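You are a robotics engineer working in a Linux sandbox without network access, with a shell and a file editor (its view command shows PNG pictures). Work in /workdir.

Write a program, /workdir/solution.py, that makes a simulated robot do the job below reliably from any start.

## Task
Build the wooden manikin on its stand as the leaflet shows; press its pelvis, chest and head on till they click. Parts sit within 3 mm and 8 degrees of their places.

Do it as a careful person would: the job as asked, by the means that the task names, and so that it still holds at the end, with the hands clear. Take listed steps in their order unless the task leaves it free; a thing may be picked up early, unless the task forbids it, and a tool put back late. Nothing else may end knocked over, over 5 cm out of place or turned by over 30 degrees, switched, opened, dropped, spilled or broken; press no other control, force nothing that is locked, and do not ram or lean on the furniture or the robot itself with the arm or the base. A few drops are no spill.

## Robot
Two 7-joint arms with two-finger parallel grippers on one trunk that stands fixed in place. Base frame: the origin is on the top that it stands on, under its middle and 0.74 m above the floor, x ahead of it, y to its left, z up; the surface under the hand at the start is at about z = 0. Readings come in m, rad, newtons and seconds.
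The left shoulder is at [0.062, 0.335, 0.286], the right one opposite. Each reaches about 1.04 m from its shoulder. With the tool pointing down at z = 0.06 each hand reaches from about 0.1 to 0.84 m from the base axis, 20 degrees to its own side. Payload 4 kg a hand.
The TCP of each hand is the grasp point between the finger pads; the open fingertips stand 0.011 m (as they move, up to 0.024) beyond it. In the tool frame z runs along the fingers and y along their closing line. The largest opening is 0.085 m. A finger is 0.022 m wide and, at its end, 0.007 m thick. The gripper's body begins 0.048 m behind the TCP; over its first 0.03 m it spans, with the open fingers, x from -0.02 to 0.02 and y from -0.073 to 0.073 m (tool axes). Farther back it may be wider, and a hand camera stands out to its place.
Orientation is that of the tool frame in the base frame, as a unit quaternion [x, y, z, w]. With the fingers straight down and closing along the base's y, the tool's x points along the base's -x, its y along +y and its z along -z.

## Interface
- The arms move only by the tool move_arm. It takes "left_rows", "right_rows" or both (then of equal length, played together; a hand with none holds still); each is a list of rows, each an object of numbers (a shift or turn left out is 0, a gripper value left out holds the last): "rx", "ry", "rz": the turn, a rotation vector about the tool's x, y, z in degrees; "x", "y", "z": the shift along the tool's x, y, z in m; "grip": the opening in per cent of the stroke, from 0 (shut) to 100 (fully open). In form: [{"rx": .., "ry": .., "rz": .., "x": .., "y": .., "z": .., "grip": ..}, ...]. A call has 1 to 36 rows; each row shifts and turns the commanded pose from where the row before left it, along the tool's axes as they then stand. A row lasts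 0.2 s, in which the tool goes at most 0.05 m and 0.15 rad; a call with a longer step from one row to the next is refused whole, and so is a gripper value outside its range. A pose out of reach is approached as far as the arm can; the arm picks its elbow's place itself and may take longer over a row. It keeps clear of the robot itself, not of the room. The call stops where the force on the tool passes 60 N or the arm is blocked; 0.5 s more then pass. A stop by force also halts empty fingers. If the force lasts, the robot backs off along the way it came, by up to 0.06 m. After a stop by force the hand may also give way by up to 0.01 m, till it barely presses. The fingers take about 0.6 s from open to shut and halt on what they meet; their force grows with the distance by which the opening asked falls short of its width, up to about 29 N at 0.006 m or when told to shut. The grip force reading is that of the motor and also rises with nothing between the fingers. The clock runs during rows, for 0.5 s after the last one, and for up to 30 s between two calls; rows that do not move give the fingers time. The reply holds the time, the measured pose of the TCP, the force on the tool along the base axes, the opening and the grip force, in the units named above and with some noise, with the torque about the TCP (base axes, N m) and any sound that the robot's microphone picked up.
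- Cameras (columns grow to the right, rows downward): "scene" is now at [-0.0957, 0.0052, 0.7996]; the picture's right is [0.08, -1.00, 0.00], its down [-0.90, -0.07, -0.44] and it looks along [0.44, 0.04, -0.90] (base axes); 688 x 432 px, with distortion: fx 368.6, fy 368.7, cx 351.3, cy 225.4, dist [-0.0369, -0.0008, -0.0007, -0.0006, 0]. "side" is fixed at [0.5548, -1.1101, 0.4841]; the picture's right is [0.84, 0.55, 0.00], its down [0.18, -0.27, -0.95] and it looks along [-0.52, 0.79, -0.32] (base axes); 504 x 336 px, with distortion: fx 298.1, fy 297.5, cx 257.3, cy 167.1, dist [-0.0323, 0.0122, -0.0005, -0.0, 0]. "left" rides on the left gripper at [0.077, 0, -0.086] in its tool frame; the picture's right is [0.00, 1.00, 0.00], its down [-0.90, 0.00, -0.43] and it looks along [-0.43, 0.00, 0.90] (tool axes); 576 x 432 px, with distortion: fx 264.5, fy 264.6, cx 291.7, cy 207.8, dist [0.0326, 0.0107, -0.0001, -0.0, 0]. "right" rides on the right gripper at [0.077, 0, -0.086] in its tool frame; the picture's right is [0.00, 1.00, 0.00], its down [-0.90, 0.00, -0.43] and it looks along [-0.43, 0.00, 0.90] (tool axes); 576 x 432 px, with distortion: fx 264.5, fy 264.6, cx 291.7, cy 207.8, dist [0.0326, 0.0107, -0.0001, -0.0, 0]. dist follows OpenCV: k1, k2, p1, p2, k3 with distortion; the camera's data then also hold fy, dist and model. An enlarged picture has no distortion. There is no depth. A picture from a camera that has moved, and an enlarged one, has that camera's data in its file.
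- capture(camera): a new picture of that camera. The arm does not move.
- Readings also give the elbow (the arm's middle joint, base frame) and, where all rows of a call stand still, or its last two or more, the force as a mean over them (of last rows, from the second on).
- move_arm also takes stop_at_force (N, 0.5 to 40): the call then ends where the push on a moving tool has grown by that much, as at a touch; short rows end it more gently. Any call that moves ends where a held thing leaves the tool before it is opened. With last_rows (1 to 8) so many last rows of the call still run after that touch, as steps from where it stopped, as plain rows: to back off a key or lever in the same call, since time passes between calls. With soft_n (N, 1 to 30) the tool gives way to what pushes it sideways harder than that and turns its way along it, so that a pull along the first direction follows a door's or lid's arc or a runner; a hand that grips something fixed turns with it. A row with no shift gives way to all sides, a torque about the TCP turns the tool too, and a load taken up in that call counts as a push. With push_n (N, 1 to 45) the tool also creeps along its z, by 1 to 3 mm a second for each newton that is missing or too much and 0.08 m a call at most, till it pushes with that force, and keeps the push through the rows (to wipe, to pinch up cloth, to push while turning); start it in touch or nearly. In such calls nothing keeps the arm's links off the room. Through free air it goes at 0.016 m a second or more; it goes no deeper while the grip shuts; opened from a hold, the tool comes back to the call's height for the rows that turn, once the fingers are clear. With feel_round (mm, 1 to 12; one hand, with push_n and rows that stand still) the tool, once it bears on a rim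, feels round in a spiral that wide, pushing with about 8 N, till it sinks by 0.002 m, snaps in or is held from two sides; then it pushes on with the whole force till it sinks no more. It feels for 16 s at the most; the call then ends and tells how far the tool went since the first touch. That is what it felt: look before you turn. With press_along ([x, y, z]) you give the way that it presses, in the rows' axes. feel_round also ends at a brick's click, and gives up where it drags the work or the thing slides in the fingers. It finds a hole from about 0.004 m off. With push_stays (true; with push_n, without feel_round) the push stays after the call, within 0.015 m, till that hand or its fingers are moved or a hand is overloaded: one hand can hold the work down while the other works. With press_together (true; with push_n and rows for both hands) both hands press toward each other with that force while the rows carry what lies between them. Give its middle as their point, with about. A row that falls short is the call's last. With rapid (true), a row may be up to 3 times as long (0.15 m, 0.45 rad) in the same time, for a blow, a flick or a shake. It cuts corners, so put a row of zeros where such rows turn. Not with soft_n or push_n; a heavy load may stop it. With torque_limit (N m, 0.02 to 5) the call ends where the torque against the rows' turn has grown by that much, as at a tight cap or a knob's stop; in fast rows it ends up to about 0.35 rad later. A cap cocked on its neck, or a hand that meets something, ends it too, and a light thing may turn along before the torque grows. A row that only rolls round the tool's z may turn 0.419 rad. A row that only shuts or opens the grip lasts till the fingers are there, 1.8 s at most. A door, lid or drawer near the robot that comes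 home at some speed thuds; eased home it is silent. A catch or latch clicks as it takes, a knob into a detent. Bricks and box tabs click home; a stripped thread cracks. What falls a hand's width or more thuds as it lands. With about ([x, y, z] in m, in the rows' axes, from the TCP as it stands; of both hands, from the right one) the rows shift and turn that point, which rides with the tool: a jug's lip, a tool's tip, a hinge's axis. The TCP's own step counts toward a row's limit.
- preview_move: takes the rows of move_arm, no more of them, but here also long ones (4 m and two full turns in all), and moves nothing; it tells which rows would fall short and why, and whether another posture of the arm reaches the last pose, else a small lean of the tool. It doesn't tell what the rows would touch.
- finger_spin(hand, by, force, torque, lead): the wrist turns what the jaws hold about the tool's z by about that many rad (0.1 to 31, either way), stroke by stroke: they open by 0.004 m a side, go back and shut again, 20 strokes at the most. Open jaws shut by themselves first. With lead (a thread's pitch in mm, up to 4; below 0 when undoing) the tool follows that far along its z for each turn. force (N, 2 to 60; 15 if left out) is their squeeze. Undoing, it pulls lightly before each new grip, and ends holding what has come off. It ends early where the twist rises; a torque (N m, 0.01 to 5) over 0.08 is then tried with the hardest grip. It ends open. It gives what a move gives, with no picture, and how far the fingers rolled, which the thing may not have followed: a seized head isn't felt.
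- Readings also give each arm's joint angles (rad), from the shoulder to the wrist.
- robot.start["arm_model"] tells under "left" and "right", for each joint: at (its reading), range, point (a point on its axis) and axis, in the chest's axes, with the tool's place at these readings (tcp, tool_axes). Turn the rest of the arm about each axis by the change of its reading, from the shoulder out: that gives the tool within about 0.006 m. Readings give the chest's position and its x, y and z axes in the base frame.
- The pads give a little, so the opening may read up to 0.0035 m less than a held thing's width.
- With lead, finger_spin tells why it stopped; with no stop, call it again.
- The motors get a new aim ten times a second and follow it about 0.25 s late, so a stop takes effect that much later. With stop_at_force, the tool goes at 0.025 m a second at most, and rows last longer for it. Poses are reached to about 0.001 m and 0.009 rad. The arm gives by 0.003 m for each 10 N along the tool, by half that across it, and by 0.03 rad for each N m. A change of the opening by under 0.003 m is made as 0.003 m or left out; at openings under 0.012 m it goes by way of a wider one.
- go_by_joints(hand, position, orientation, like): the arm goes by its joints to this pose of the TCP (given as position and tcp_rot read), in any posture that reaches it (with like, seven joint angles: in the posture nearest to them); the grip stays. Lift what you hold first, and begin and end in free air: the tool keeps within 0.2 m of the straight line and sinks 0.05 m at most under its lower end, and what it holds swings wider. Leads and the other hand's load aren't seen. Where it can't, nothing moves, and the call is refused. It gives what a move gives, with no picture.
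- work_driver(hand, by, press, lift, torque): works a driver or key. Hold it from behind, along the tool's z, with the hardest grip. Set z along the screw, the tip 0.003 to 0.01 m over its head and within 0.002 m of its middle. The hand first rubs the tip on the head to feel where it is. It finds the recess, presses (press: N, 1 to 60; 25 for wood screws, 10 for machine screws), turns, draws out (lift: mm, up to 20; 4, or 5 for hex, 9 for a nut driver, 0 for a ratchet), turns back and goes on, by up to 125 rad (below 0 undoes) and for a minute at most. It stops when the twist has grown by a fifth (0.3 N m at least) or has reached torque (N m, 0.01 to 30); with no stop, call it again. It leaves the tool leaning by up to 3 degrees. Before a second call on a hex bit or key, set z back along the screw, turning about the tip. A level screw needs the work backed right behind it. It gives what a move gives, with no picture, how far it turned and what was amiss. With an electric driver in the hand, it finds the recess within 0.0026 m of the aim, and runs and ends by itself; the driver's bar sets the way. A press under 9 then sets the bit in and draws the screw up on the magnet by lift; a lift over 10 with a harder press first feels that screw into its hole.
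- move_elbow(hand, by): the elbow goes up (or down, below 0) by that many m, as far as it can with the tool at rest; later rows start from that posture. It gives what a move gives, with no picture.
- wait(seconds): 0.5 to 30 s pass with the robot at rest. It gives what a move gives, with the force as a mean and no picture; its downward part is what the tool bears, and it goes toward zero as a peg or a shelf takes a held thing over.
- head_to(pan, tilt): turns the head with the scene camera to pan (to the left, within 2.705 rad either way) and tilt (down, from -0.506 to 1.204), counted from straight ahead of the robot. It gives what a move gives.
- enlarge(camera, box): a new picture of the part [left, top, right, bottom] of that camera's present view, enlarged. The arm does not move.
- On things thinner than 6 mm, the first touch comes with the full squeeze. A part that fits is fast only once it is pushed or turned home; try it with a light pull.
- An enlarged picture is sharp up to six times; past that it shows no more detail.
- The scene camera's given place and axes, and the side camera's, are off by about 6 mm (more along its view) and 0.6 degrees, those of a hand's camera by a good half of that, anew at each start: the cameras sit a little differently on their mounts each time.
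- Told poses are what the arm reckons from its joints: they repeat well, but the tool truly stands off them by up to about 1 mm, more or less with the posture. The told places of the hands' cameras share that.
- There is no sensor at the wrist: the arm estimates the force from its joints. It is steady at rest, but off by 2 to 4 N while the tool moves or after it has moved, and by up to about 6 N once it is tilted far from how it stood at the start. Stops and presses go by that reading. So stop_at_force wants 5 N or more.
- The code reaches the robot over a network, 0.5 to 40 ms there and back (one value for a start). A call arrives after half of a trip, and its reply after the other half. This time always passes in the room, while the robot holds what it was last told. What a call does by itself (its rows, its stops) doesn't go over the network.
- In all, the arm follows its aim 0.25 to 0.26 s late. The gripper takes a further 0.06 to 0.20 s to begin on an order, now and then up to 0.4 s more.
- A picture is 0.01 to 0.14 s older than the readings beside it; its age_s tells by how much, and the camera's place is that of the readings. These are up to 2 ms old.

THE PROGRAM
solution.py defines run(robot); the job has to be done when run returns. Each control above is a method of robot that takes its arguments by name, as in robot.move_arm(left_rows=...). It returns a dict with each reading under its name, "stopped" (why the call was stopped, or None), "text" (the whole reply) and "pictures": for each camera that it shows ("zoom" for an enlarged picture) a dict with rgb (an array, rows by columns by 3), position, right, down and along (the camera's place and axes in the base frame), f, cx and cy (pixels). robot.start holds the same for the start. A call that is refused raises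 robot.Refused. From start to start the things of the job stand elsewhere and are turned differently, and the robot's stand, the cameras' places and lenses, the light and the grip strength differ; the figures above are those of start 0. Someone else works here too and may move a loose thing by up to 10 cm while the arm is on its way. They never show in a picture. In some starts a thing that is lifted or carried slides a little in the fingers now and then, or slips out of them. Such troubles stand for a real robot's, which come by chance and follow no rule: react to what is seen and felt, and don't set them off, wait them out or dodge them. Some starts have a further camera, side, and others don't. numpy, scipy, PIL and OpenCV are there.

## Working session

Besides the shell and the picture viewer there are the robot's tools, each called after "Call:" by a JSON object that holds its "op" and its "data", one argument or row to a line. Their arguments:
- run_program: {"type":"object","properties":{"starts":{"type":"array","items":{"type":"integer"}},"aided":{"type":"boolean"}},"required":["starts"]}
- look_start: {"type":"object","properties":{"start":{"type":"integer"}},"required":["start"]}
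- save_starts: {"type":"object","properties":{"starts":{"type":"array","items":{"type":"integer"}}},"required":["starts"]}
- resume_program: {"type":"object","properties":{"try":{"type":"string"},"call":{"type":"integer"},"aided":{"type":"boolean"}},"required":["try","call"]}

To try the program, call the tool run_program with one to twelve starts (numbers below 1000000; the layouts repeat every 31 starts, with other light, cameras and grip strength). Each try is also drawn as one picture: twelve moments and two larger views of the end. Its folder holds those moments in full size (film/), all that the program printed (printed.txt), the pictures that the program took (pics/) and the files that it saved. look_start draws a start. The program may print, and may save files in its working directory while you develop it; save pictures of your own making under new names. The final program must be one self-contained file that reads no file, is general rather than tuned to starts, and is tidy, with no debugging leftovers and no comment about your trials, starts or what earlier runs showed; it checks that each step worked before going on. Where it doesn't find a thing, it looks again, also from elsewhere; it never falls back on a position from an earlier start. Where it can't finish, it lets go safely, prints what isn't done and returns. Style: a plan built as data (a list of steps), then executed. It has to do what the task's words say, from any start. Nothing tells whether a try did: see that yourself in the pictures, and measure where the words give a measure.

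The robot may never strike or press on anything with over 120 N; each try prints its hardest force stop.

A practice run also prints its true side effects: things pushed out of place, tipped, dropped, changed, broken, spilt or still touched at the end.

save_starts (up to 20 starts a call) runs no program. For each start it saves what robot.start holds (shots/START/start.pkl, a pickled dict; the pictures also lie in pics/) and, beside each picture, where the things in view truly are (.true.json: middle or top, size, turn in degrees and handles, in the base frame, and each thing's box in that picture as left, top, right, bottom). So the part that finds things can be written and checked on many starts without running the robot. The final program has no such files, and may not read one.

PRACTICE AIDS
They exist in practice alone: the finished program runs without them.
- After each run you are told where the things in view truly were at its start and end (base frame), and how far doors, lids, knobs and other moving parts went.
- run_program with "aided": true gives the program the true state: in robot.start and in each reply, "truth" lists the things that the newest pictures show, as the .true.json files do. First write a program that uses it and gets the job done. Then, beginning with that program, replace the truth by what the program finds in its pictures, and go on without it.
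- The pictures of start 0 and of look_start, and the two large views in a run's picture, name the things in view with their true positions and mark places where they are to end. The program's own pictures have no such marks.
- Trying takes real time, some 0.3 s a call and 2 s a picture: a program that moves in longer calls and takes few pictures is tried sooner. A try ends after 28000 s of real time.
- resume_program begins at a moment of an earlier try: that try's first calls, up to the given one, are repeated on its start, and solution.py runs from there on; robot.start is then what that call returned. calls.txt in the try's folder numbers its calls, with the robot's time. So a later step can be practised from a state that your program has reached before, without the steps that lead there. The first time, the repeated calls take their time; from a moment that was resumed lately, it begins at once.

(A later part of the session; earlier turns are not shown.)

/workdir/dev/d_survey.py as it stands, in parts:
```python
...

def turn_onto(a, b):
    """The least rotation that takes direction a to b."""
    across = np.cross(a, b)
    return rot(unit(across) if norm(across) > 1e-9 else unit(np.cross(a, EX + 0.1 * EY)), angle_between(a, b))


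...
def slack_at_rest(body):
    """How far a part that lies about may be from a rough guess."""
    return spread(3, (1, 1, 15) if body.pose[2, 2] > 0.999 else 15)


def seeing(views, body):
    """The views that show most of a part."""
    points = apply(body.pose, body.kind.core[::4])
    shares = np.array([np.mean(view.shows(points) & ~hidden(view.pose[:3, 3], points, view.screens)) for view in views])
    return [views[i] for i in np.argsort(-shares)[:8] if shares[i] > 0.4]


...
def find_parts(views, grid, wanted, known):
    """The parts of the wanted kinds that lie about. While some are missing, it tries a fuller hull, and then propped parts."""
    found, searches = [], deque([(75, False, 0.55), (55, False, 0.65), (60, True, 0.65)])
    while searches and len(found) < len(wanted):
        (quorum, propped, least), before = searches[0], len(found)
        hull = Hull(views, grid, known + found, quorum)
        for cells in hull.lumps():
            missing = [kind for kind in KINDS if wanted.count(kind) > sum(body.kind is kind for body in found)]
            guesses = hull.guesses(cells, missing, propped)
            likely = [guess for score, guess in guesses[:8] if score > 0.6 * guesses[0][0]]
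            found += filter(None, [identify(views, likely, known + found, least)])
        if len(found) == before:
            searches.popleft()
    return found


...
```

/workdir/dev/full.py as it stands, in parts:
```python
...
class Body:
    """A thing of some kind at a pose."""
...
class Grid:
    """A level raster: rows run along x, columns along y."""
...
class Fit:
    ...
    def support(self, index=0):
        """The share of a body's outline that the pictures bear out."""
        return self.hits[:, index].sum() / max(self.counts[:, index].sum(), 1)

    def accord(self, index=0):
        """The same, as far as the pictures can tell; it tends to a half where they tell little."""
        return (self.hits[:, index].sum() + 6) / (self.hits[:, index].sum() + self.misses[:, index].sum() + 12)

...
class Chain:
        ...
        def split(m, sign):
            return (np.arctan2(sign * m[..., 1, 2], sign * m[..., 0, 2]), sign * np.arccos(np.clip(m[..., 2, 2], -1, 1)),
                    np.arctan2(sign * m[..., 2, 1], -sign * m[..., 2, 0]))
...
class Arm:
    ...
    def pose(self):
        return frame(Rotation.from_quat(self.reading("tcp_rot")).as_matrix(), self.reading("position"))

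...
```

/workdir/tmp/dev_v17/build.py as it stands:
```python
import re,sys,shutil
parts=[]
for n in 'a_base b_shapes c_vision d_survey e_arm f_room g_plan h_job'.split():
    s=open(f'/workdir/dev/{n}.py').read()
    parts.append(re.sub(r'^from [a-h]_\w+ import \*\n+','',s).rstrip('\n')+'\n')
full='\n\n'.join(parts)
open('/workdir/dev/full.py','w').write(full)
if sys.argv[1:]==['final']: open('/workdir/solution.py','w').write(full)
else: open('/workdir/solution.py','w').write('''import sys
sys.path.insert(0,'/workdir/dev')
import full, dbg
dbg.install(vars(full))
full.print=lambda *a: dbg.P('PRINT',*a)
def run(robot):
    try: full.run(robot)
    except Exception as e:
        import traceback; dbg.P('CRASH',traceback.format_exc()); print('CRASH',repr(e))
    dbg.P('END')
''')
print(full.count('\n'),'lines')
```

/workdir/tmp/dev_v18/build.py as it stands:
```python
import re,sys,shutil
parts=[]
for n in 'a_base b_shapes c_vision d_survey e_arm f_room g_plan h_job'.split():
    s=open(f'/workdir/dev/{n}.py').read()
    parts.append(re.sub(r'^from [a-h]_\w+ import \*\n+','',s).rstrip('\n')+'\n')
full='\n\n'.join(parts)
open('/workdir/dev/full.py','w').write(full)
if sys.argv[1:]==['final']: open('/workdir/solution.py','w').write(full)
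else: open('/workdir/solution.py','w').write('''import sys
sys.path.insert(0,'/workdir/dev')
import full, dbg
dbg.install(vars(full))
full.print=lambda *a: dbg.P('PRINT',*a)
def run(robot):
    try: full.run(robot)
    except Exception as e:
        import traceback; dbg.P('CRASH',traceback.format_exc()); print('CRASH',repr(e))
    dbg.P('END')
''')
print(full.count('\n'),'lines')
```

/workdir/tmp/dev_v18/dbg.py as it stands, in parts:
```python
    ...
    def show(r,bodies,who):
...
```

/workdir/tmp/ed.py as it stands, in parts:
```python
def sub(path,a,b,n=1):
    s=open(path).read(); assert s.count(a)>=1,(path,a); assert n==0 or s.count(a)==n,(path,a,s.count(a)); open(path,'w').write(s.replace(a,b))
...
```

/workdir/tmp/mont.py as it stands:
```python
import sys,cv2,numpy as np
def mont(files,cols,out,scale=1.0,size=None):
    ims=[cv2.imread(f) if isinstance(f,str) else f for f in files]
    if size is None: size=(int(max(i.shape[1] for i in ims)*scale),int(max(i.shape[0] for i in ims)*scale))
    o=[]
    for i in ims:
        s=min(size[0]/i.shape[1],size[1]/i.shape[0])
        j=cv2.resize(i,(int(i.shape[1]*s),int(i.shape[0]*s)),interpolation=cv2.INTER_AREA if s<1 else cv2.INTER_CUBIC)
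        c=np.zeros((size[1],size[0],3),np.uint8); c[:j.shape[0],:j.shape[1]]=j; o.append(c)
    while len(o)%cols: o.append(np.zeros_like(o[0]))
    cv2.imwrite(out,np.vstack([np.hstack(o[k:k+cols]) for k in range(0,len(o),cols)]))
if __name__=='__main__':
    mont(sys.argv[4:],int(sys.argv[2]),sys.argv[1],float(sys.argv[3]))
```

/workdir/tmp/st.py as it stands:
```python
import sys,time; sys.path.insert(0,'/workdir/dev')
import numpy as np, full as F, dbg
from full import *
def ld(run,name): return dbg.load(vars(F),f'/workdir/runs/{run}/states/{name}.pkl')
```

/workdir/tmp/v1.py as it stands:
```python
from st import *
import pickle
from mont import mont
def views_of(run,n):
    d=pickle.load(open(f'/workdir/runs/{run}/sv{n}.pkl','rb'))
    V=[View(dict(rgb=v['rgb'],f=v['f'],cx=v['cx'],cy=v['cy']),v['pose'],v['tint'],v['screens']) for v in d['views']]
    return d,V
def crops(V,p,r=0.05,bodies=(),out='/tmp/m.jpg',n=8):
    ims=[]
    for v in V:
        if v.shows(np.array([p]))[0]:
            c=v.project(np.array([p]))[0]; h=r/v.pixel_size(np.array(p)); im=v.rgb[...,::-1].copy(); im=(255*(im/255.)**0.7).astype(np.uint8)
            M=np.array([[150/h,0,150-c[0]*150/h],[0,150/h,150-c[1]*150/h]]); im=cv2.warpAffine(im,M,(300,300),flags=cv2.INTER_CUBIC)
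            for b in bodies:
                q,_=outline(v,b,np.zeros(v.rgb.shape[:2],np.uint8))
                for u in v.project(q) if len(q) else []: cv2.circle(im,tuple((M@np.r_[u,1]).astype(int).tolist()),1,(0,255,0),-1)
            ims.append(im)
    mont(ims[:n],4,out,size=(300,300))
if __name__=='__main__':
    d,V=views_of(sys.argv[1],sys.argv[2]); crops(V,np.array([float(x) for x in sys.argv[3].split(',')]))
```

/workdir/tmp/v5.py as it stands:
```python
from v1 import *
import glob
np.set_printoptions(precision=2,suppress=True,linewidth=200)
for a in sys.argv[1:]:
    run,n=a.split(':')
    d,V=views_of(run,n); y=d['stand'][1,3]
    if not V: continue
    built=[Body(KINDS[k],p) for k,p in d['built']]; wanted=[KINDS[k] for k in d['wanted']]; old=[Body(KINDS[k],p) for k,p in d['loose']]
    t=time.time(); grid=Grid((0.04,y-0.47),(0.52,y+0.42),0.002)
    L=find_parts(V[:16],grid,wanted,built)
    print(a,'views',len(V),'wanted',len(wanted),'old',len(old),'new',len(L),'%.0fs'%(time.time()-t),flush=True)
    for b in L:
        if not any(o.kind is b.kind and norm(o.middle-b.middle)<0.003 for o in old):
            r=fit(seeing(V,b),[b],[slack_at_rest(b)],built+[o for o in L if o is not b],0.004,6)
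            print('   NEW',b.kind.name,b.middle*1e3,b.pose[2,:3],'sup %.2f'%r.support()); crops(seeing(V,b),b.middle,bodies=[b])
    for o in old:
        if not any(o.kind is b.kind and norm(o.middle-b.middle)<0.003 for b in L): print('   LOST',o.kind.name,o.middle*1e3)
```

```bash
cd /workdir/tmp; cat > v6.py <<'E'
from v1 import *
np.set_printoptions(precision=2,suppress=True,linewidth=200)
run,n=sys.argv[1].split(':')
d,V=views_of(run,n); y=d['stand'][1,3]; V=V[:int(sys.argv[2])]
built=[Body(KINDS[k],p) for k,p in d['built']]; wanted=[KINDS[k] for k in d['wanted']]; old=[Body(KINDS[k],p) for k,p in d['loose']]
print([k.name for k in wanted],[(o.kind.name,o.middle*1e3,o.pose[2,:3]) for o in old])
idf=F.identify
def id2(views,G,others,least):
    for g in G:
        r=fit(seeing(views,g),[g],[slack_at_rest(g)],others,0.004,6); print('  ',g.kind.name,g.middle*1e3,g.pose[2,:3],'->',r.bodies[0].middle*1e3,r.bodies[0].pose[2,:3],'sup %.2f acc %.2f hits %d views %d'%(r.support(),r.accord(),r.hits.sum(),len(r.views)))
    b=idf(views,G,others,least)
    if G: print('=>',b and b.kind.name)
    return b
F.identify=id2
more=0.12*(len(V)>16)
L=find_parts(V,Grid((0.04-more,y-0.47-more),(0.52+more/2,y+0.42),0.002),wanted,built)
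E
python v6.py 020_start11:5 16; python v6.py 020_start13:6 32; python v1.py 020_start11 5 0.125,-0.357,0.01
```

```text
['upper arm', 'forearm', 'forearm'] [('upper arm', array([ 125.42, -358.92,   10.19]), array([-0.06,  0.95, -0.32])), ('forearm', array([404.38, -39.24,  38.33]), array([ 0., -0.,  1.])), ('forearm', array([ 244.47, -265.26,   53.11]), array([-0.,  0.,  1.]))]
   forearm [ 126.   -352.12   15.55] [ 1. -0.  0.] -> [ 125.03 -354.16   10.77] [ 0.88  0.48 -0.04] sup 0.56 acc 0.73 hits 200 views 7
   forearm [ 126.   -356.12    7.55] [ 0.71 -0.71  0.  ] -> [ 125.08 -355.65    8.21] [ 0.72 -0.69 -0.05] sup 0.49 acc 0.70 hits 199 views 8
   forearm [ 126.   -354.12    7.55] [0.71 0.71 0.  ] -> [ 125.13 -355.11    9.46] [ 0.79  0.61 -0.02] sup 0.52 acc 0.73 hits 210 views 8
   forearm [ 126.   -358.12    7.55] [ 0. -1.  0.] -> [ 124.87 -355.91    9.09] [-0.34 -0.94 -0.03] sup 0.53 acc 0.73 hits 207 views 8
   upper arm [ 126.   -360.12    8.15] [0.21 0.   0.98] -> [ 125.15 -360.14    8.88] [0.17 0.38 0.91] sup 0.45 acc 0.53 hits 176 views 8
=> forearm
   forearm [404.   -40.12  38.  ] [0. 0. 1.] -> [404.38 -39.24  38.33] [ 0. -0.  1.] sup 0.95 acc 0.94 hits 378 views 8
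   forearm [404.   -40.12  38.  ] [0. 0. 1.] -> [404.36 -39.45  38.89] [0.   0.01 1.  ] sup 0.69 acc 0.69 hits 270 views 8
=> forearm
   upper arm [446.   391.88   8.45] [-0.04  0.98 -0.17] -> [446.39 391.3    7.66] [-0.07  0.97 -0.21] sup 0.11 acc 0.25 hits 19 views 3
   upper arm [448.   391.88   8.15] [0.21 0.   0.98] -> [449.18 392.39   6.36] [ 0.1  -0.02  0.99] sup 0.12 acc 0.35 hits 19 views 3
   upper arm [444.   393.88  10.82] [0.15 0.7  0.7 ] -> [446.64 392.12   8.69] [0.09 0.8  0.59] sup 0.12 acc 0.30 hits 19 views 3
   upper arm [448.   393.88   8.45] [-0.04 -0.98 -0.17] -> [447.61 393.04   7.83] [-0.05 -0.98 -0.17] sup 0.11 acc 0.35 hits 17 views 3
   upper arm [444.   391.88  10.82] [ 0.15 -0.7   0.7 ] -> [444.6  390.62  11.03] [ 0.19 -0.73  0.66] sup 0.11 acc 0.30 hits 17 views 3
   upper arm [446.   393.88  10.82] [ 0.15 -0.7   0.7 ] -> [446.61 392.85   9.74] [ 0.09 -0.68  0.73] sup 0.11 acc 0.35 hits 17 views 3
   upper arm [444.   391.88  13.41] [-0.16  0.63 -0.76] -> [444.76 391.21  12.37] [-0.14  0.63 -0.76] sup 0.08 acc 0.22 hits 14 views 3
   upper arm [446.   391.88   8.45] [-0.04 -0.98 -0.17] -> [446.26 391.45   9.32] [-0.   -0.97 -0.23] sup 0.14 acc 0.34 hits 23 views 3
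=> None
   upper arm [446.   391.88   8.45] [-0.04  0.98 -0.17] -> [446.39 391.3    7.66] [-0.07  0.97 -0.21] sup 0.11 acc 0.25 hits 19 views 3
   upper arm [448.   391.88   8.15] [0.21 0.   0.98] -> [449.18 392.39   6.36] [ 0.1  -0.02  0.99] sup 0.12 acc 0.35 hits 19 views 3
   upper arm [448.   393.88   8.45] [-0.04 -0.98 -0.17] -> [447.61 393.04   7.83] [-0.05 -0.98 -0.17] sup 0.11 acc 0.35 hits 17 views 3
   upper arm [444.   391.88  10.82] [0.15 0.7  0.7 ] -> [445.89 389.7   11.21] [0.13 0.8  0.59] sup 0.11 acc 0.29 hits 17 views 3
   upper arm [444.   391.88  10.82] [ 0.15 -0.7   0.7 ] -> [444.6  390.62  11.03] [ 0.19 -0.73  0.66] sup 0.11 acc 0.30 hits 17 views 3
   upper arm [444.   391.88  13.41] [-0.16  0.63 -0.76] -> [444.76 391.21  12.37] [-0.14  0.63 -0.76] sup 0.08 acc 0.22 hits 14 views 3
   upper arm [446.   391.88   8.45] [-0.04 -0.98 -0.17] -> [446.26 391.45   9.32] [-0.   -0.97 -0.23] sup 0.14 acc 0.34 hits 23 views 3
   upper arm [446.   391.88  10.82] [ 0.15 -0.7   0.7 ] -> [446.57 391.31  10.14] [ 0.11 -0.73  0.68] sup 0.10 acc 0.33 hits 16 views 3
=> None
   upper arm [ 244.   -264.12   44.36] [-0.96 -0.06  0.26] -> [ 243.67 -264.17   47.06] [-0.97 -0.07  0.23] sup 0.32 acc 0.35 hits 145 views 8
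   upper arm [ 242.   -264.12   50.21] [ 1.   -0.03 -0.09] -> [ 242.59 -263.75   51.23] [ 0.99 -0.05 -0.12] sup 0.29 acc 0.30 hits 125 views 8
   upper arm [ 246.   -266.12   50.36] [-0.96 -0.06  0.26] -> [ 246.16 -266.43   50.5 ] [-0.98 -0.08  0.2 ] sup 0.36 acc 0.37 hits 161 views 8
   upper arm [ 246.   -266.12   50.21] [ 1.   -0.03 -0.09] -> [ 246.06 -265.61   50.43] [ 0.99 -0.03 -0.13] sup 0.35 acc 0.35 hits 150 views 8
=> None
['upper arm', 'forearm', 'forearm'] [('forearm', array([371.12, -75.84,  37.7 ]), array([-0., -0.,  1.])), ('forearm', array([ 287.11, -243.66,   52.07]), array([-0., -0.,  1.]))]
   upper arm [ 234.   -529.78    8.15] [0.21 0.   0.98] -> [ 232.02 -535.09    8.01] [ 0.15 -0.23  0.96] sup 0.29 acc 0.60 hits 173 views 8
   upper arm [ 232.   -523.78    8.15] [0.21 0.   0.98] -> [ 230.1  -525.09    9.06] [ 0.17 -0.19  0.97] sup 0.14 acc 0.56 hits 85 views 8
   upper arm [ 234.   -529.78   10.82] [ 0.15 -0.7   0.7 ] -> [ 232.12 -534.91    9.13] [ 0.11 -0.54  0.84] sup 0.29 acc 0.60 hits 175 views 8
   upper arm [ 232.   -523.78   10.82] [ 0.15 -0.7   0.7 ] -> [ 230.18 -524.84   10.14] [ 0.09 -0.78  0.62] sup 0.14 acc 0.48 hits 88 views 8
   upper arm [ 234.   -525.78   10.82] [0.15 0.7  0.7 ] -> [ 232.03 -531.      7.6 ] [0.02 0.79 0.61] sup 0.19 acc 0.66 hits 122 views 8
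   upper arm [ 234.   -525.78   10.82] [0.15 0.7  0.7 ] -> [ 231.48 -525.6    10.67] [0.11 0.51 0.85] sup 0.09 acc 0.49 hits 55 views 8
   upper arm [ 234.   -525.78    8.45] [-0.04 -0.98 -0.17] -> [ 231.11 -526.45    8.71] [ 0.01 -0.98 -0.18] sup 0.09 acc 0.52 hits 56 views 8
   upper arm [ 232.   -523.78    8.45] [-0.04 -0.98 -0.17] -> [ 230.18 -524.69    9.42] [ 0.02 -1.    0.08] sup 0.11 acc 0.42 hits 71 views 8
=> None
   upper arm [ 352.   -593.78   30.26] [-0.21 -0.   -0.98] -> [ 350.75 -594.38   26.81] [-0.28 -0.12 -0.95] sup 0.18 acc 0.92 hits 84 views 7
   upper arm [ 356.   -593.78   30.26] [-0.21 -0.   -0.98] -> [ 355.04 -591.13   31.8 ] [-0.13  0.19 -0.97] sup 0.15 acc 0.81 hits 68 views 7
   upper arm [ 356.   -591.78   27.41] [-0.16 -0.63 -0.76] -> [ 355.   -593.32   25.49] [-0.18 -0.56 -0.81] sup 0.15 acc 0.93 hits 68 views 7
   upper arm [ 350.   -593.78   27.41] [-0.16  0.63 -0.76] -> [ 350.35 -595.27   25.39] [-0.21  0.29 -0.93] sup 0.11 acc 0.73 hits 56 views 7
   upper arm [ 354.   -595.78   22.15] [0.21 0.   0.98] -> [ 352.21 -597.66   17.09] [ 0.08 -0.04  1.  ] sup 0.19 acc 0.90 hits 90 views 7
   upper arm [ 352.   -593.78   27.41] [-0.16  0.63 -0.76] -> [ 350.58 -595.42   22.46] [-0.24  0.46 -0.86] sup 0.19 acc 0.89 hits 86 views 7
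   upper arm [ 358.   -593.78   27.41] [-0.16 -0.63 -0.76] -> [ 359.77 -595.34   24.81] [-0.19 -0.4  -0.9 ] sup 0.10 acc 0.78 hits 46 views 7
   upper arm [ 356.   -593.78   22.15] [0.21 0.   0.98] -> [ 355.79 -598.64   15.04] [ 0.04 -0.29  0.96] sup 0.18 acc 0.89 hits 81 views 7
=> None
   forearm [372.   -75.78  38.  ] [0. 0. 1.] -> [371.04 -75.77  37.75] [0. 0. 1.] sup 0.96 acc 0.94 hits 280 views 8
   forearm [372.   -75.78  38.  ] [0. 0. 1.] -> [371.12 -75.84  37.7 ] [-0. -0.  1.] sup 0.97 acc 0.95 hits 306 views 8
=> forearm
   forearm [ 288.   -243.78   52.  ] [0. 0. 1.] -> [ 287.11 -243.66   52.07] [-0. -0.  1.] sup 0.97 acc 0.97 hits 424 views 8
=> forearm
   upper arm [ 234.   -529.78    8.15] [0.21 0.   0.98] -> [ 232.02 -535.09    8.01] [ 0.15 -0.23  0.96] sup 0.29 acc 0.60 hits 173 views 8
   upper arm [ 232.   -523.78    8.15] [0.21 0.   0.98] -> [ 230.1  -525.09    9.06] [ 0.17 -0.19  0.97] sup 0.14 acc 0.56 hits 85 views 8
   upper arm [ 234.   -529.78   10.82] [ 0.15 -0.7   0.7 ] -> [ 232.12 -534.91    9.13] [ 0.11 -0.54  0.84] sup 0.29 acc 0.60 hits 175 views 8
   upper arm [ 232.   -523.78   10.82] [ 0.15 -0.7   0.7 ] -> [ 230.18 -524.84   10.14] [ 0.09 -0.78  0.62] sup 0.14 acc 0.48 hits 88 views 8
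   upper arm [ 234.   -525.78   10.82] [0.15 0.7  0.7 ] -> [ 232.03 -531.      7.6 ] [0.02 0.79 0.61] sup 0.19 acc 0.66 hits 122 views 8
   upper arm [ 234.   -525.78   10.82] [0.15 0.7  0.7 ] -> [ 231.48 -525.6    10.67] [0.11 0.51 0.85] sup 0.09 acc 0.49 hits 55 views 8
   upper arm [ 234.   -525.78    8.45] [-0.04 -0.98 -0.17] -> [ 231.11 -526.45    8.71] [ 0.01 -0.98 -0.18] sup 0.09 acc 0.52 hits 56 views 8
   upper arm [ 232.   -523.78    8.45] [-0.04 -0.98 -0.17] -> [ 230.18 -524.69    9.42] [ 0.02 -1.    0.08] sup 0.11 acc 0.42 hits 71 views 8
=> None
   upper arm [ 352.   -593.78   30.26] [-0.21 -0.   -0.98] -> [ 350.75 -594.38   26.81] [-0.28 -0.12 -0.95] sup 0.18 acc 0.92 hits 84 views 7
   upper arm [ 356.   -593.78   30.26] [-0.21 -0.   -0.98] -> [ 355.04 -591.13   31.8 ] [-0.13  0.19 -0.97] sup 0.15 acc 0.81 hits 68 views 7
   upper arm [ 356.   -591.78   27.41] [-0.16 -0.63 -0.76] -> [ 355.   -593.32   25.49] [-0.18 -0.56 -0.81] sup 0.15 acc 0.93 hits 68 views 7
   upper arm [ 350.   -593.78   27.41] [-0.16  0.63 -0.76] -> [ 350.35 -595.27   25.39] [-0.21  0.29 -0.93] sup 0.11 acc 0.73 hits 56 views 7
   upper arm [ 354.   -595.78   22.15] [0.21 0.   0.98] -> [ 352.21 -597.66   17.09] [ 0.08 -0.04  1.  ] sup 0.19 acc 0.90 hits 90 views 7
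   upper arm [ 352.   -593.78   27.41] [-0.16  0.63 -0.76] -> [ 350.58 -595.42   22.46] [-0.24  0.46 -0.86] sup 0.19 acc 0.89 hits 86 views 7
   upper arm [ 358.   -593.78   27.41] [-0.16 -0.63 -0.76] -> [ 359.77 -595.34   24.81] [-0.19 -0.4  -0.9 ] sup 0.10 acc 0.78 hits 46 views 7
   upper arm [ 356.   -593.78   22.15] [0.21 0.   0.98] -> [ 355.79 -598.64   15.04] [ 0.04 -0.29  0.96] sup 0.18 acc 0.89 hits 81 views 7
=> None
   upper arm [ 232.   -531.78    8.15] [0.21 0.   0.98] -> [ 231.89 -535.43    7.79] [ 0.15 -0.25  0.96] sup 0.31 acc 0.64 hits 189 views 8
   upper arm [ 230.   -525.78    8.15] [0.21 0.   0.98] -> [ 229.8  -525.84    8.89] [ 0.19 -0.25  0.95] sup 0.13 acc 0.49 hits 79 views 8
   upper arm [ 232.   -531.78   10.82] [ 0.15 -0.7   0.7 ] -> [ 231.88 -534.99    9.21] [ 0.13 -0.55  0.83] sup 0.31 acc 0.62 hits 185 views 8
   upper arm [ 230.   -521.78   10.82] [ 0.15 -0.7   0.7 ] -> [ 230.12 -523.25   10.1 ] [ 0.06 -0.76  0.64] sup 0.12 acc 0.46 hits 74 views 8
   upper arm [ 232.   -527.78   10.82] [0.15 0.7  0.7 ] -> [ 231.92 -531.1     7.93] [0.05 0.68 0.74] sup 0.18 acc 0.61 hits 117 views 8
   upper arm [ 284.   -519.78   10.82] [0.15 0.7  0.7 ] -> [ 284.07 -520.05   11.5 ] [0.17 0.61 0.77] sup 0.09 acc 0.60 hits 56 views 8
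   upper arm [ 232.   -527.78    8.45] [-0.04 -0.98 -0.17] -> [ 231.4  -528.56    9.15] [ 0.02 -0.99 -0.17] sup 0.10 acc 0.48 hits 63 views 8
   upper arm [ 230.   -521.78    8.45] [-0.04 -0.98 -0.17] -> [ 229.79 -523.06    9.02] [-0.05 -1.   -0.02] sup 0.11 acc 0.45 hits 70 views 8
=> None
   upper arm [ 332.   -533.78    8.15] [0.21 0.   0.98] -> [ 331.89 -535.71    8.2 ] [0.19 0.32 0.93] sup 0.27 acc 0.72 hits 161 views 8
   upper arm [ 332.   -533.78   10.82] [0.15 0.7  0.7 ] -> [ 332.1  -534.7    10.35] [0.16 0.55 0.82] sup 0.27 acc 0.71 hits 159 views 8
   upper arm [ 332.   -533.78    8.45] [-0.04 -0.98 -0.17] -> [ 332.12 -536.02    8.99] [-0.04 -0.9  -0.43] sup 0.24 acc 0.72 hits 149 views 8
   upper arm [ 332.   -533.78    8.45] [-0.04 -0.98 -0.17] -> [ 331.83 -534.8     9.4 ] [-0.08 -0.78 -0.62] sup 0.24 acc 0.66 hits 144 views 8
   upper arm [ 332.   -533.78    8.45] [-0.04  0.98 -0.17] -> [ 332.41 -536.01    9.16] [-0.08  0.89 -0.45] sup 0.24 acc 0.68 hits 150 views 8
   upper arm [ 332.   -533.78    8.45] [-0.04  0.98 -0.17] -> [ 332.26 -534.57    9.86] [-0.08  0.79 -0.61] sup 0.27 acc 0.70 hits 161 views 8
   upper arm [ 332.   -533.78   13.41] [-0.16  0.63 -0.76] -> [ 332.33 -534.81   11.5 ] [-0.2   0.77 -0.6 ] sup 0.22 acc 0.61 hits 135 views 8
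   upper arm [ 346.   -593.78   30.26] [-0.21 -0.   -0.98] -> [ 347.02 -594.52   27.12] [-0.29 -0.12 -0.95] sup 0.14 acc 0.80 hits 68 views 7
=> None
   upper arm [502.   388.22   8.15] [0.21 0.   0.98] -> [504.7  386.58   3.4 ] [0.13 0.16 0.98] sup 0.24 acc 0.37 hits 59 views 5
   upper arm [496.   386.22   8.15] [0.21 0.   0.98] -> [498.91 386.5    3.29] [0.1  0.05 0.99] sup 0.22 acc 0.36 hits 55 views 5
   upper arm [498.   388.22  10.82] [ 0.15 -0.7   0.7 ] -> [500.82 387.71   3.02] [-0.06 -0.7   0.72] sup 0.19 acc 0.30 hits 49 views 5
   upper arm [500.   388.22   8.45] [-0.04 -0.98 -0.17] -> [504.21 386.42   4.45] [-0.1  -0.97 -0.21] sup 0.21 acc 0.34 hits 52 views 5
   upper arm [498.   388.22  10.82] [ 0.15 -0.7   0.7 ] -> [498.95 386.95   8.29] [ 0.15 -0.76  0.64] sup 0.14 acc 0.24 hits 36 views 5
   upper arm [496.   388.22   8.45] [-0.04  0.98 -0.17] -> [500.98 386.36   3.95] [-0.12  0.99  0.01] sup 0.22 acc 0.34 hits 58 views 5
   upper arm [500.   388.22  10.82] [0.15 0.7  0.7 ] -> [499.57 386.53   8.39] [0.22 0.51 0.83] sup 0.15 acc 0.25 hits 40 views 5
   upper arm [500.   390.22   8.45] [-0.04 -0.98 -0.17] -> [502.1  390.45   3.02] [-0.11 -0.99 -0.06] sup 0.14 acc 0.26 hits 37 views 5
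=> None
   upper arm [502.   388.22   8.15] [0.21 0.   0.98] -> [504.7  386.58   3.4 ] [0.13 0.16 0.98] sup 0.24 acc 0.37 hits 59 views 5
   upper arm [496.   386.22   8.15] [0.21 0.   0.98] -> [498.91 386.5    3.29] [0.1  0.05 0.99] sup 0.22 acc 0.36 hits 55 views 5
   upper arm [498.   388.22  10.82] [ 0.15 -0.7   0.7 ] -> [500.82 387.71   3.02] [-0.06 -0.7   0.72] sup 0.19 acc 0.30 hits 49 views 5
   upper arm [500.   388.22   8.45] [-0.04 -0.98 -0.17] -> [504.21 386.42   4.45] [-0.1  -0.97 -0.21] sup 0.21 acc 0.34 hits 52 views 5
   upper arm [498.   388.22  10.82] [ 0.15 -0.7   0.7 ] -> [498.95 386.95   8.29] [ 0.15 -0.76  0.64] sup 0.14 acc 0.24 hits 36 views 5
   upper arm [496.   388.22   8.45] [-0.04  0.98 -0.17] -> [500.98 386.36   3.95] [-0.12  0.99  0.01] sup 0.22 acc 0.34 hits 58 views 5
   upper arm [500.   388.22  10.82] [0.15 0.7  0.7 ] -> [499.57 386.53   8.39] [0.22 0.51 0.83] sup 0.15 acc 0.25 hits 40 views 5
   upper arm [500.   390.22   8.45] [-0.04 -0.98 -0.17] -> [502.1  390.45   3.02] [-0.11 -0.99 -0.06] sup 0.14 acc 0.26 hits 37 views 5
=> None
   upper arm [480.   388.22  31.78] [ 0.77  0.47 -0.42] -> [479.96 388.79  31.45] [ 0.76  0.45 -0.47] sup 0.09 acc 0.27 hits 19 views 5
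   upper arm [480.   388.22  31.09] [ 0.71  0.04 -0.71] -> [481.43 388.04  30.84] [ 0.7  -0.08 -0.71] sup 0.09 acc 0.25 hits 18 views 5
   upper arm [480.   386.22  32.49] [-0.89  0.45 -0.09] -> [480.37 387.09  31.51] [-0.88  0.46 -0.08] sup 0.09 acc 0.26 hits 20 views 5
   upper arm [480.   384.22  32.76] [0.88 0.39 0.26] -> [478.82 384.82  31.92] [0.89 0.41 0.22] sup 0.13 acc 0.28 hits 27 views 5
   upper arm [480.   388.22  31.72] [-0.74 -0.35  0.57] -> [480.13 385.99  31.44] [-0.74 -0.45  0.5 ] sup 0.11 acc 0.29 hits 23 views 5
   upper arm [480.   390.22  31.18] [-0.72  0.39  0.57] -> [479.25 390.19  30.25] [-0.73  0.41  0.55] sup 0.10 acc 0.27 hits 19 views 5
   upper arm [480.   386.22  33.66] [-0.87 -0.42  0.26] -> [480.21 384.74  33.2 ] [-0.88 -0.43  0.21] sup 0.08 acc 0.22 hits 16 views 5
   upper arm [482.   386.22  31.71] [-0.91  0.05 -0.42] -> [481.06 387.    31.67] [-0.94  0.02 -0.34] sup 0.11 acc 0.30 hits 21 views 5
=> None
   upper arm [480.   384.22  32.76] [0.88 0.39 0.26] -> [478.82 384.82  31.92] [0.89 0.41 0.22] sup 0.13 acc 0.28 hits 27 views 5
   upper arm [480.   384.22  35.02] [0.97 0.02 0.26] -> [480.06 384.19  35.67] [0.97 0.06 0.24] sup 0.07 acc 0.22 hits 14 views 5
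   upper arm [480.   384.22  34.51] [ 0.93  0.35 -0.09] -> [479.57 383.5   32.59] [ 0.91  0.41 -0.08] sup 0.11 acc 0.26 hits 23 views 5
   upper arm [480.   384.22  31.78] [ 0.77  0.47 -0.42] -> [480.43 384.97  31.59] [ 0.76  0.47 -0.45] sup 0.10 acc 0.25 hits 22 views 5
   upper arm [480.   384.22  32.49] [-0.89  0.45 -0.09] -> [480.23 386.57  32.06] [-0.89  0.45 -0.09] sup 0.09 acc 0.27 hits 19 views 5
   upper arm [480.   384.22  33.66] [-0.87 -0.42  0.26] -> [480.36 383.43  32.21] [-0.89 -0.39  0.23] sup 0.14 acc 0.32 hits 30 views 5
   upper arm [486.   386.22  35.21] [ 0.9   0.11 -0.42] -> [486.1  384.85  35.97] [ 0.92  0.04 -0.4 ] sup 0.13 acc 0.28 hits 30 views 5
   upper arm [480.   384.22  31.71] [-0.91  0.05 -0.42] -> [480.92 384.32  31.22] [-0.9   0.13 -0.43] sup 0.12 acc 0.29 hits 26 views 5
=> None
```

View /tmp/m.jpg

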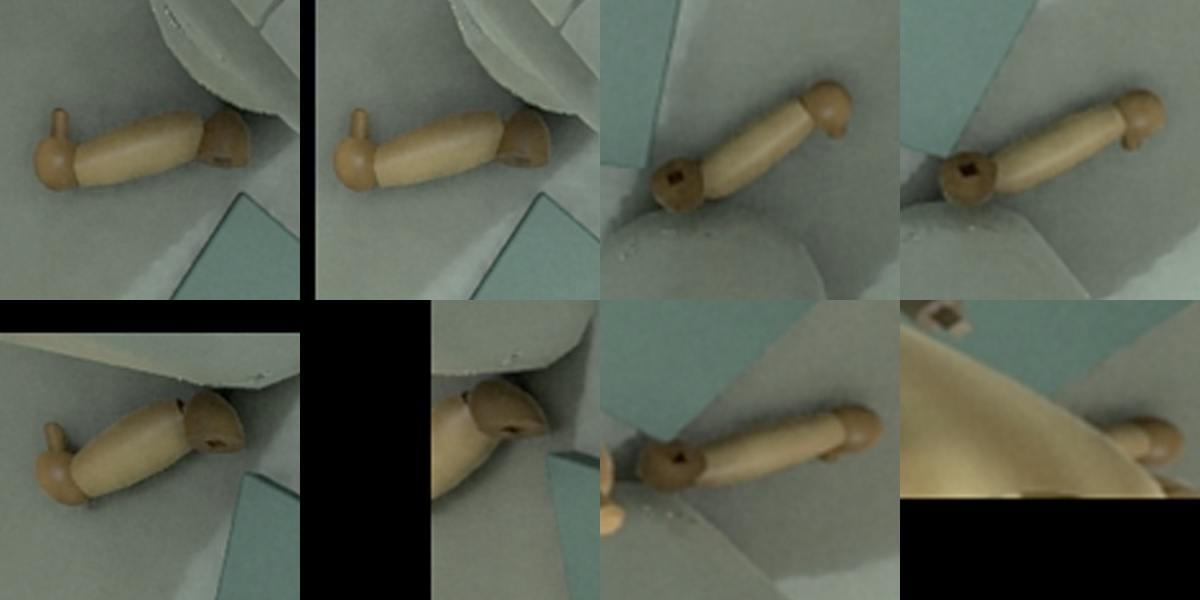

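```bash
cd /workdir/tmp; cat > e1.py <<'E'
from ed import *
p='/workdir/dev/d_survey.py'
sub(p,'''    """The parts of the wanted kinds that lie about. While some are missing, it tries a fuller hull, and then propped parts."""
    found, searches = [], deque([(75, False, 0.55), (55, False, 0.65), (60, True, 0.65)])
''','''    """The parts of the wanted kinds that lie about, the surest first."""
    found, searches = [], deque(SEARCHES)
''')
sub(p,'''def turn_onto(''','''# Tried in turn while parts are missing: the hull's quorum, whether they may be propped, and the share of an outline that must show.
SEARCHES = ((75, False, 0.72), (55, False, 0.72), (60, True, 0.72), (65, False, 0.55), (60, True, 0.6))


def turn_onto(''')
E
python e1.py; python ../dev/build.py; python v5.py 020_start11:3 020_start11:5; grep -n "upper arm" ../runs/020_start13/log.txt | tail -12 | cut -c1-220; ls ../runs/020_start13/
```

```text
2341 lines
020_start11:3 views 32 wanted 3 old 3 new 3 6s
020_start11:5 views 16 wanted 3 old 3 new 3 6s
513: 1367 c1130 put put on the right upper arm
514: 1367 c1130  choose put on the right upper arm  
515: 1367 c1130   !! Trouble no upper arm is to be seen
516: 1367 c1130 PRINT Trouble at 'put on the right upper arm': no upper arm is to be seen.
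530: 1373 c1132   fit191 locate upper arm d[ 0.3 -0.  -0.3] r[ 0.2 -0.   0.4] 4-0/14 a0.62 | chest d[ 0.1 -0.  -0. ] r[ 0.   0.2 -0.2] 16-1/153 a0.76 doubt 1.271
532: 1380 c1135   fit193 locate upper arm d[ 0.5 -0.   0.8] r[ 1.6 -0.2  0.6] 3-0/17,90-2/164 a0.93 | chest d[0.4 0.1 0.1] r[-0.   0.3  0.5] 17-0/155,117-1/185 a0.95 doubt 0.701
534: 1471 c1193  found 2 of 3 views 32 ['upper arm']
535: 1471 c1193 put put on the right upper arm
536: 1471 c1193  choose put on the right upper arm  
537: 1471 c1193   !! Trouble no upper arm is to be seen
538: 1471 c1193 PRINT Trouble at 'put on the right upper arm': no upper arm is to be seen.
541: 1479 c1195 PRINT Not done: put on the right upper arm; put on the left forearm; put on the right forearm; look the figure over; take the hands away.
calls.txt
film
film.png
fits
log.txt
pics
printed.txt
solution.py
states
sv1.pkl
sv2.pkl
sv3.pkl
sv4.pkl
sv5.pkl
sv6.pkl
sv7.pkl
```

```bash
cd /workdir/tmp; grep -n "upper arm@\|PRINT\|found" ../runs/020_start13/log.txt | tail -22 | cut -c1-200; python - <<'E'
from v1 import *
for n in (3,4):
    d,V=views_of('020_start13',n); print([(KINDS[k].name,np.round(p[:3,3]*1e3),np.round(p[2,:3],2)) for k,p in d['loose']],d['stand'][:3,3])
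E
```

```text
351:  688 c743        > REFUSED go_by_joints go_by_joints was refused: it found no way there; nothing moved {'hand': '', 'position': array([ 0.1 , -0.05,  0.32]), 'orientation': array([ 0.77, -0.54,  
352:  690 c746        > REFUSED go_by_joints go_by_joints was refused: it found no way there; nothing moved {'hand': '', 'position': array([ 0.1 , -0.05,  0.32]), 'orientation': array([ 0.77, -0.54,  
363:  713 c776    note put on the left upper arm upper arm@[250.26 -74.78 245.98]
369:  769 c782   pick G(left upper arm@[ 176.44 -320.59    9.6 ] w12.5 gap21.5 cost9.1 z[ 0.1  -0.63 -0.77] rise8)
373:  784 c793  PRINT Trouble at 'put on the right upper arm': the fingers did not close on the upper arm.
390:  827 c832   found 3 of 3 views 16 []
393:  868 c832   pick G(left upper arm@[ 180.29 -324.06    7.74] w69.9 gap74.9 cost6.9 z[-0.05  0.1  -0.99] rise8)
398:  883 c844  PRINT Trouble at 'put on the right upper arm': the fingers did not close on the upper arm.
415:  930 c886   found 3 of 3 views 16 []
418:  960 c886   pick G(left upper arm@[ 167.77 -305.97    7.44] w17.3 gap22.3 cost4.2 z[-0.2  -0.38 -0.9 ] rise8)
445: 1074 c939   pick G(left upper arm@[ 324.12 -396.06    8.86] w20.9 gap25.9 cost14.2 z[ 0.41 -0.53 -0.74] rise8)
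449: 1087 c950  PRINT Trouble at 'put on the right upper arm': the fingers did not close on the upper arm.
466: 1126 c985   found 3 of 3 views 16 []
469: 1147 c985   pick G(left upper arm@[ 323.34 -406.08    7.52] w13.8 gap18.8 cost11.1 z[ 0.42 -0.53 -0.73] rise8)
473: 1163 c997  PRINT Trouble at 'put on the right upper arm': the fingers did not close on the upper arm.
492: 1269 c1066  found 2 of 3 views 32 ['upper arm']
496: 1269 c1066 PRINT Trouble at 'put on the right upper arm': no upper arm is to be seen.
512: 1367 c1130  found 2 of 3 views 32 ['upper arm']
516: 1367 c1130 PRINT Trouble at 'put on the right upper arm': no upper arm is to be seen.
534: 1471 c1193  found 2 of 3 views 32 ['upper arm']
538: 1471 c1193 PRINT Trouble at 'put on the right upper arm': no upper arm is to be seen.
541: 1479 c1195 PRINT Not done: put on the right upper arm; put on the left forearm; put on the right forearm; look the figure over; take the hands away.
[('upper arm', array([ 163., -333.,    8.]), array([-0.03, -0.96, -0.28])), ('forearm', array([ 276., -313.,   13.]), array([-0., -0.,  1.])), ('forearm', array([ 287., -244.,   14.]), array([-0., -0.,  1.]))] [ 0.25 -0.01  0.01]
[('upper arm', array([ 323., -433.,    9.]), array([-0.04, -0.96, -0.29])), ('forearm', array([371., -76.,  -1.]), array([0., 0., 1.])), ('forearm', array([ 287., -244.,   14.]), array([-0., -0.,  1.]))] [ 0.25 -0.01  0.01]
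```

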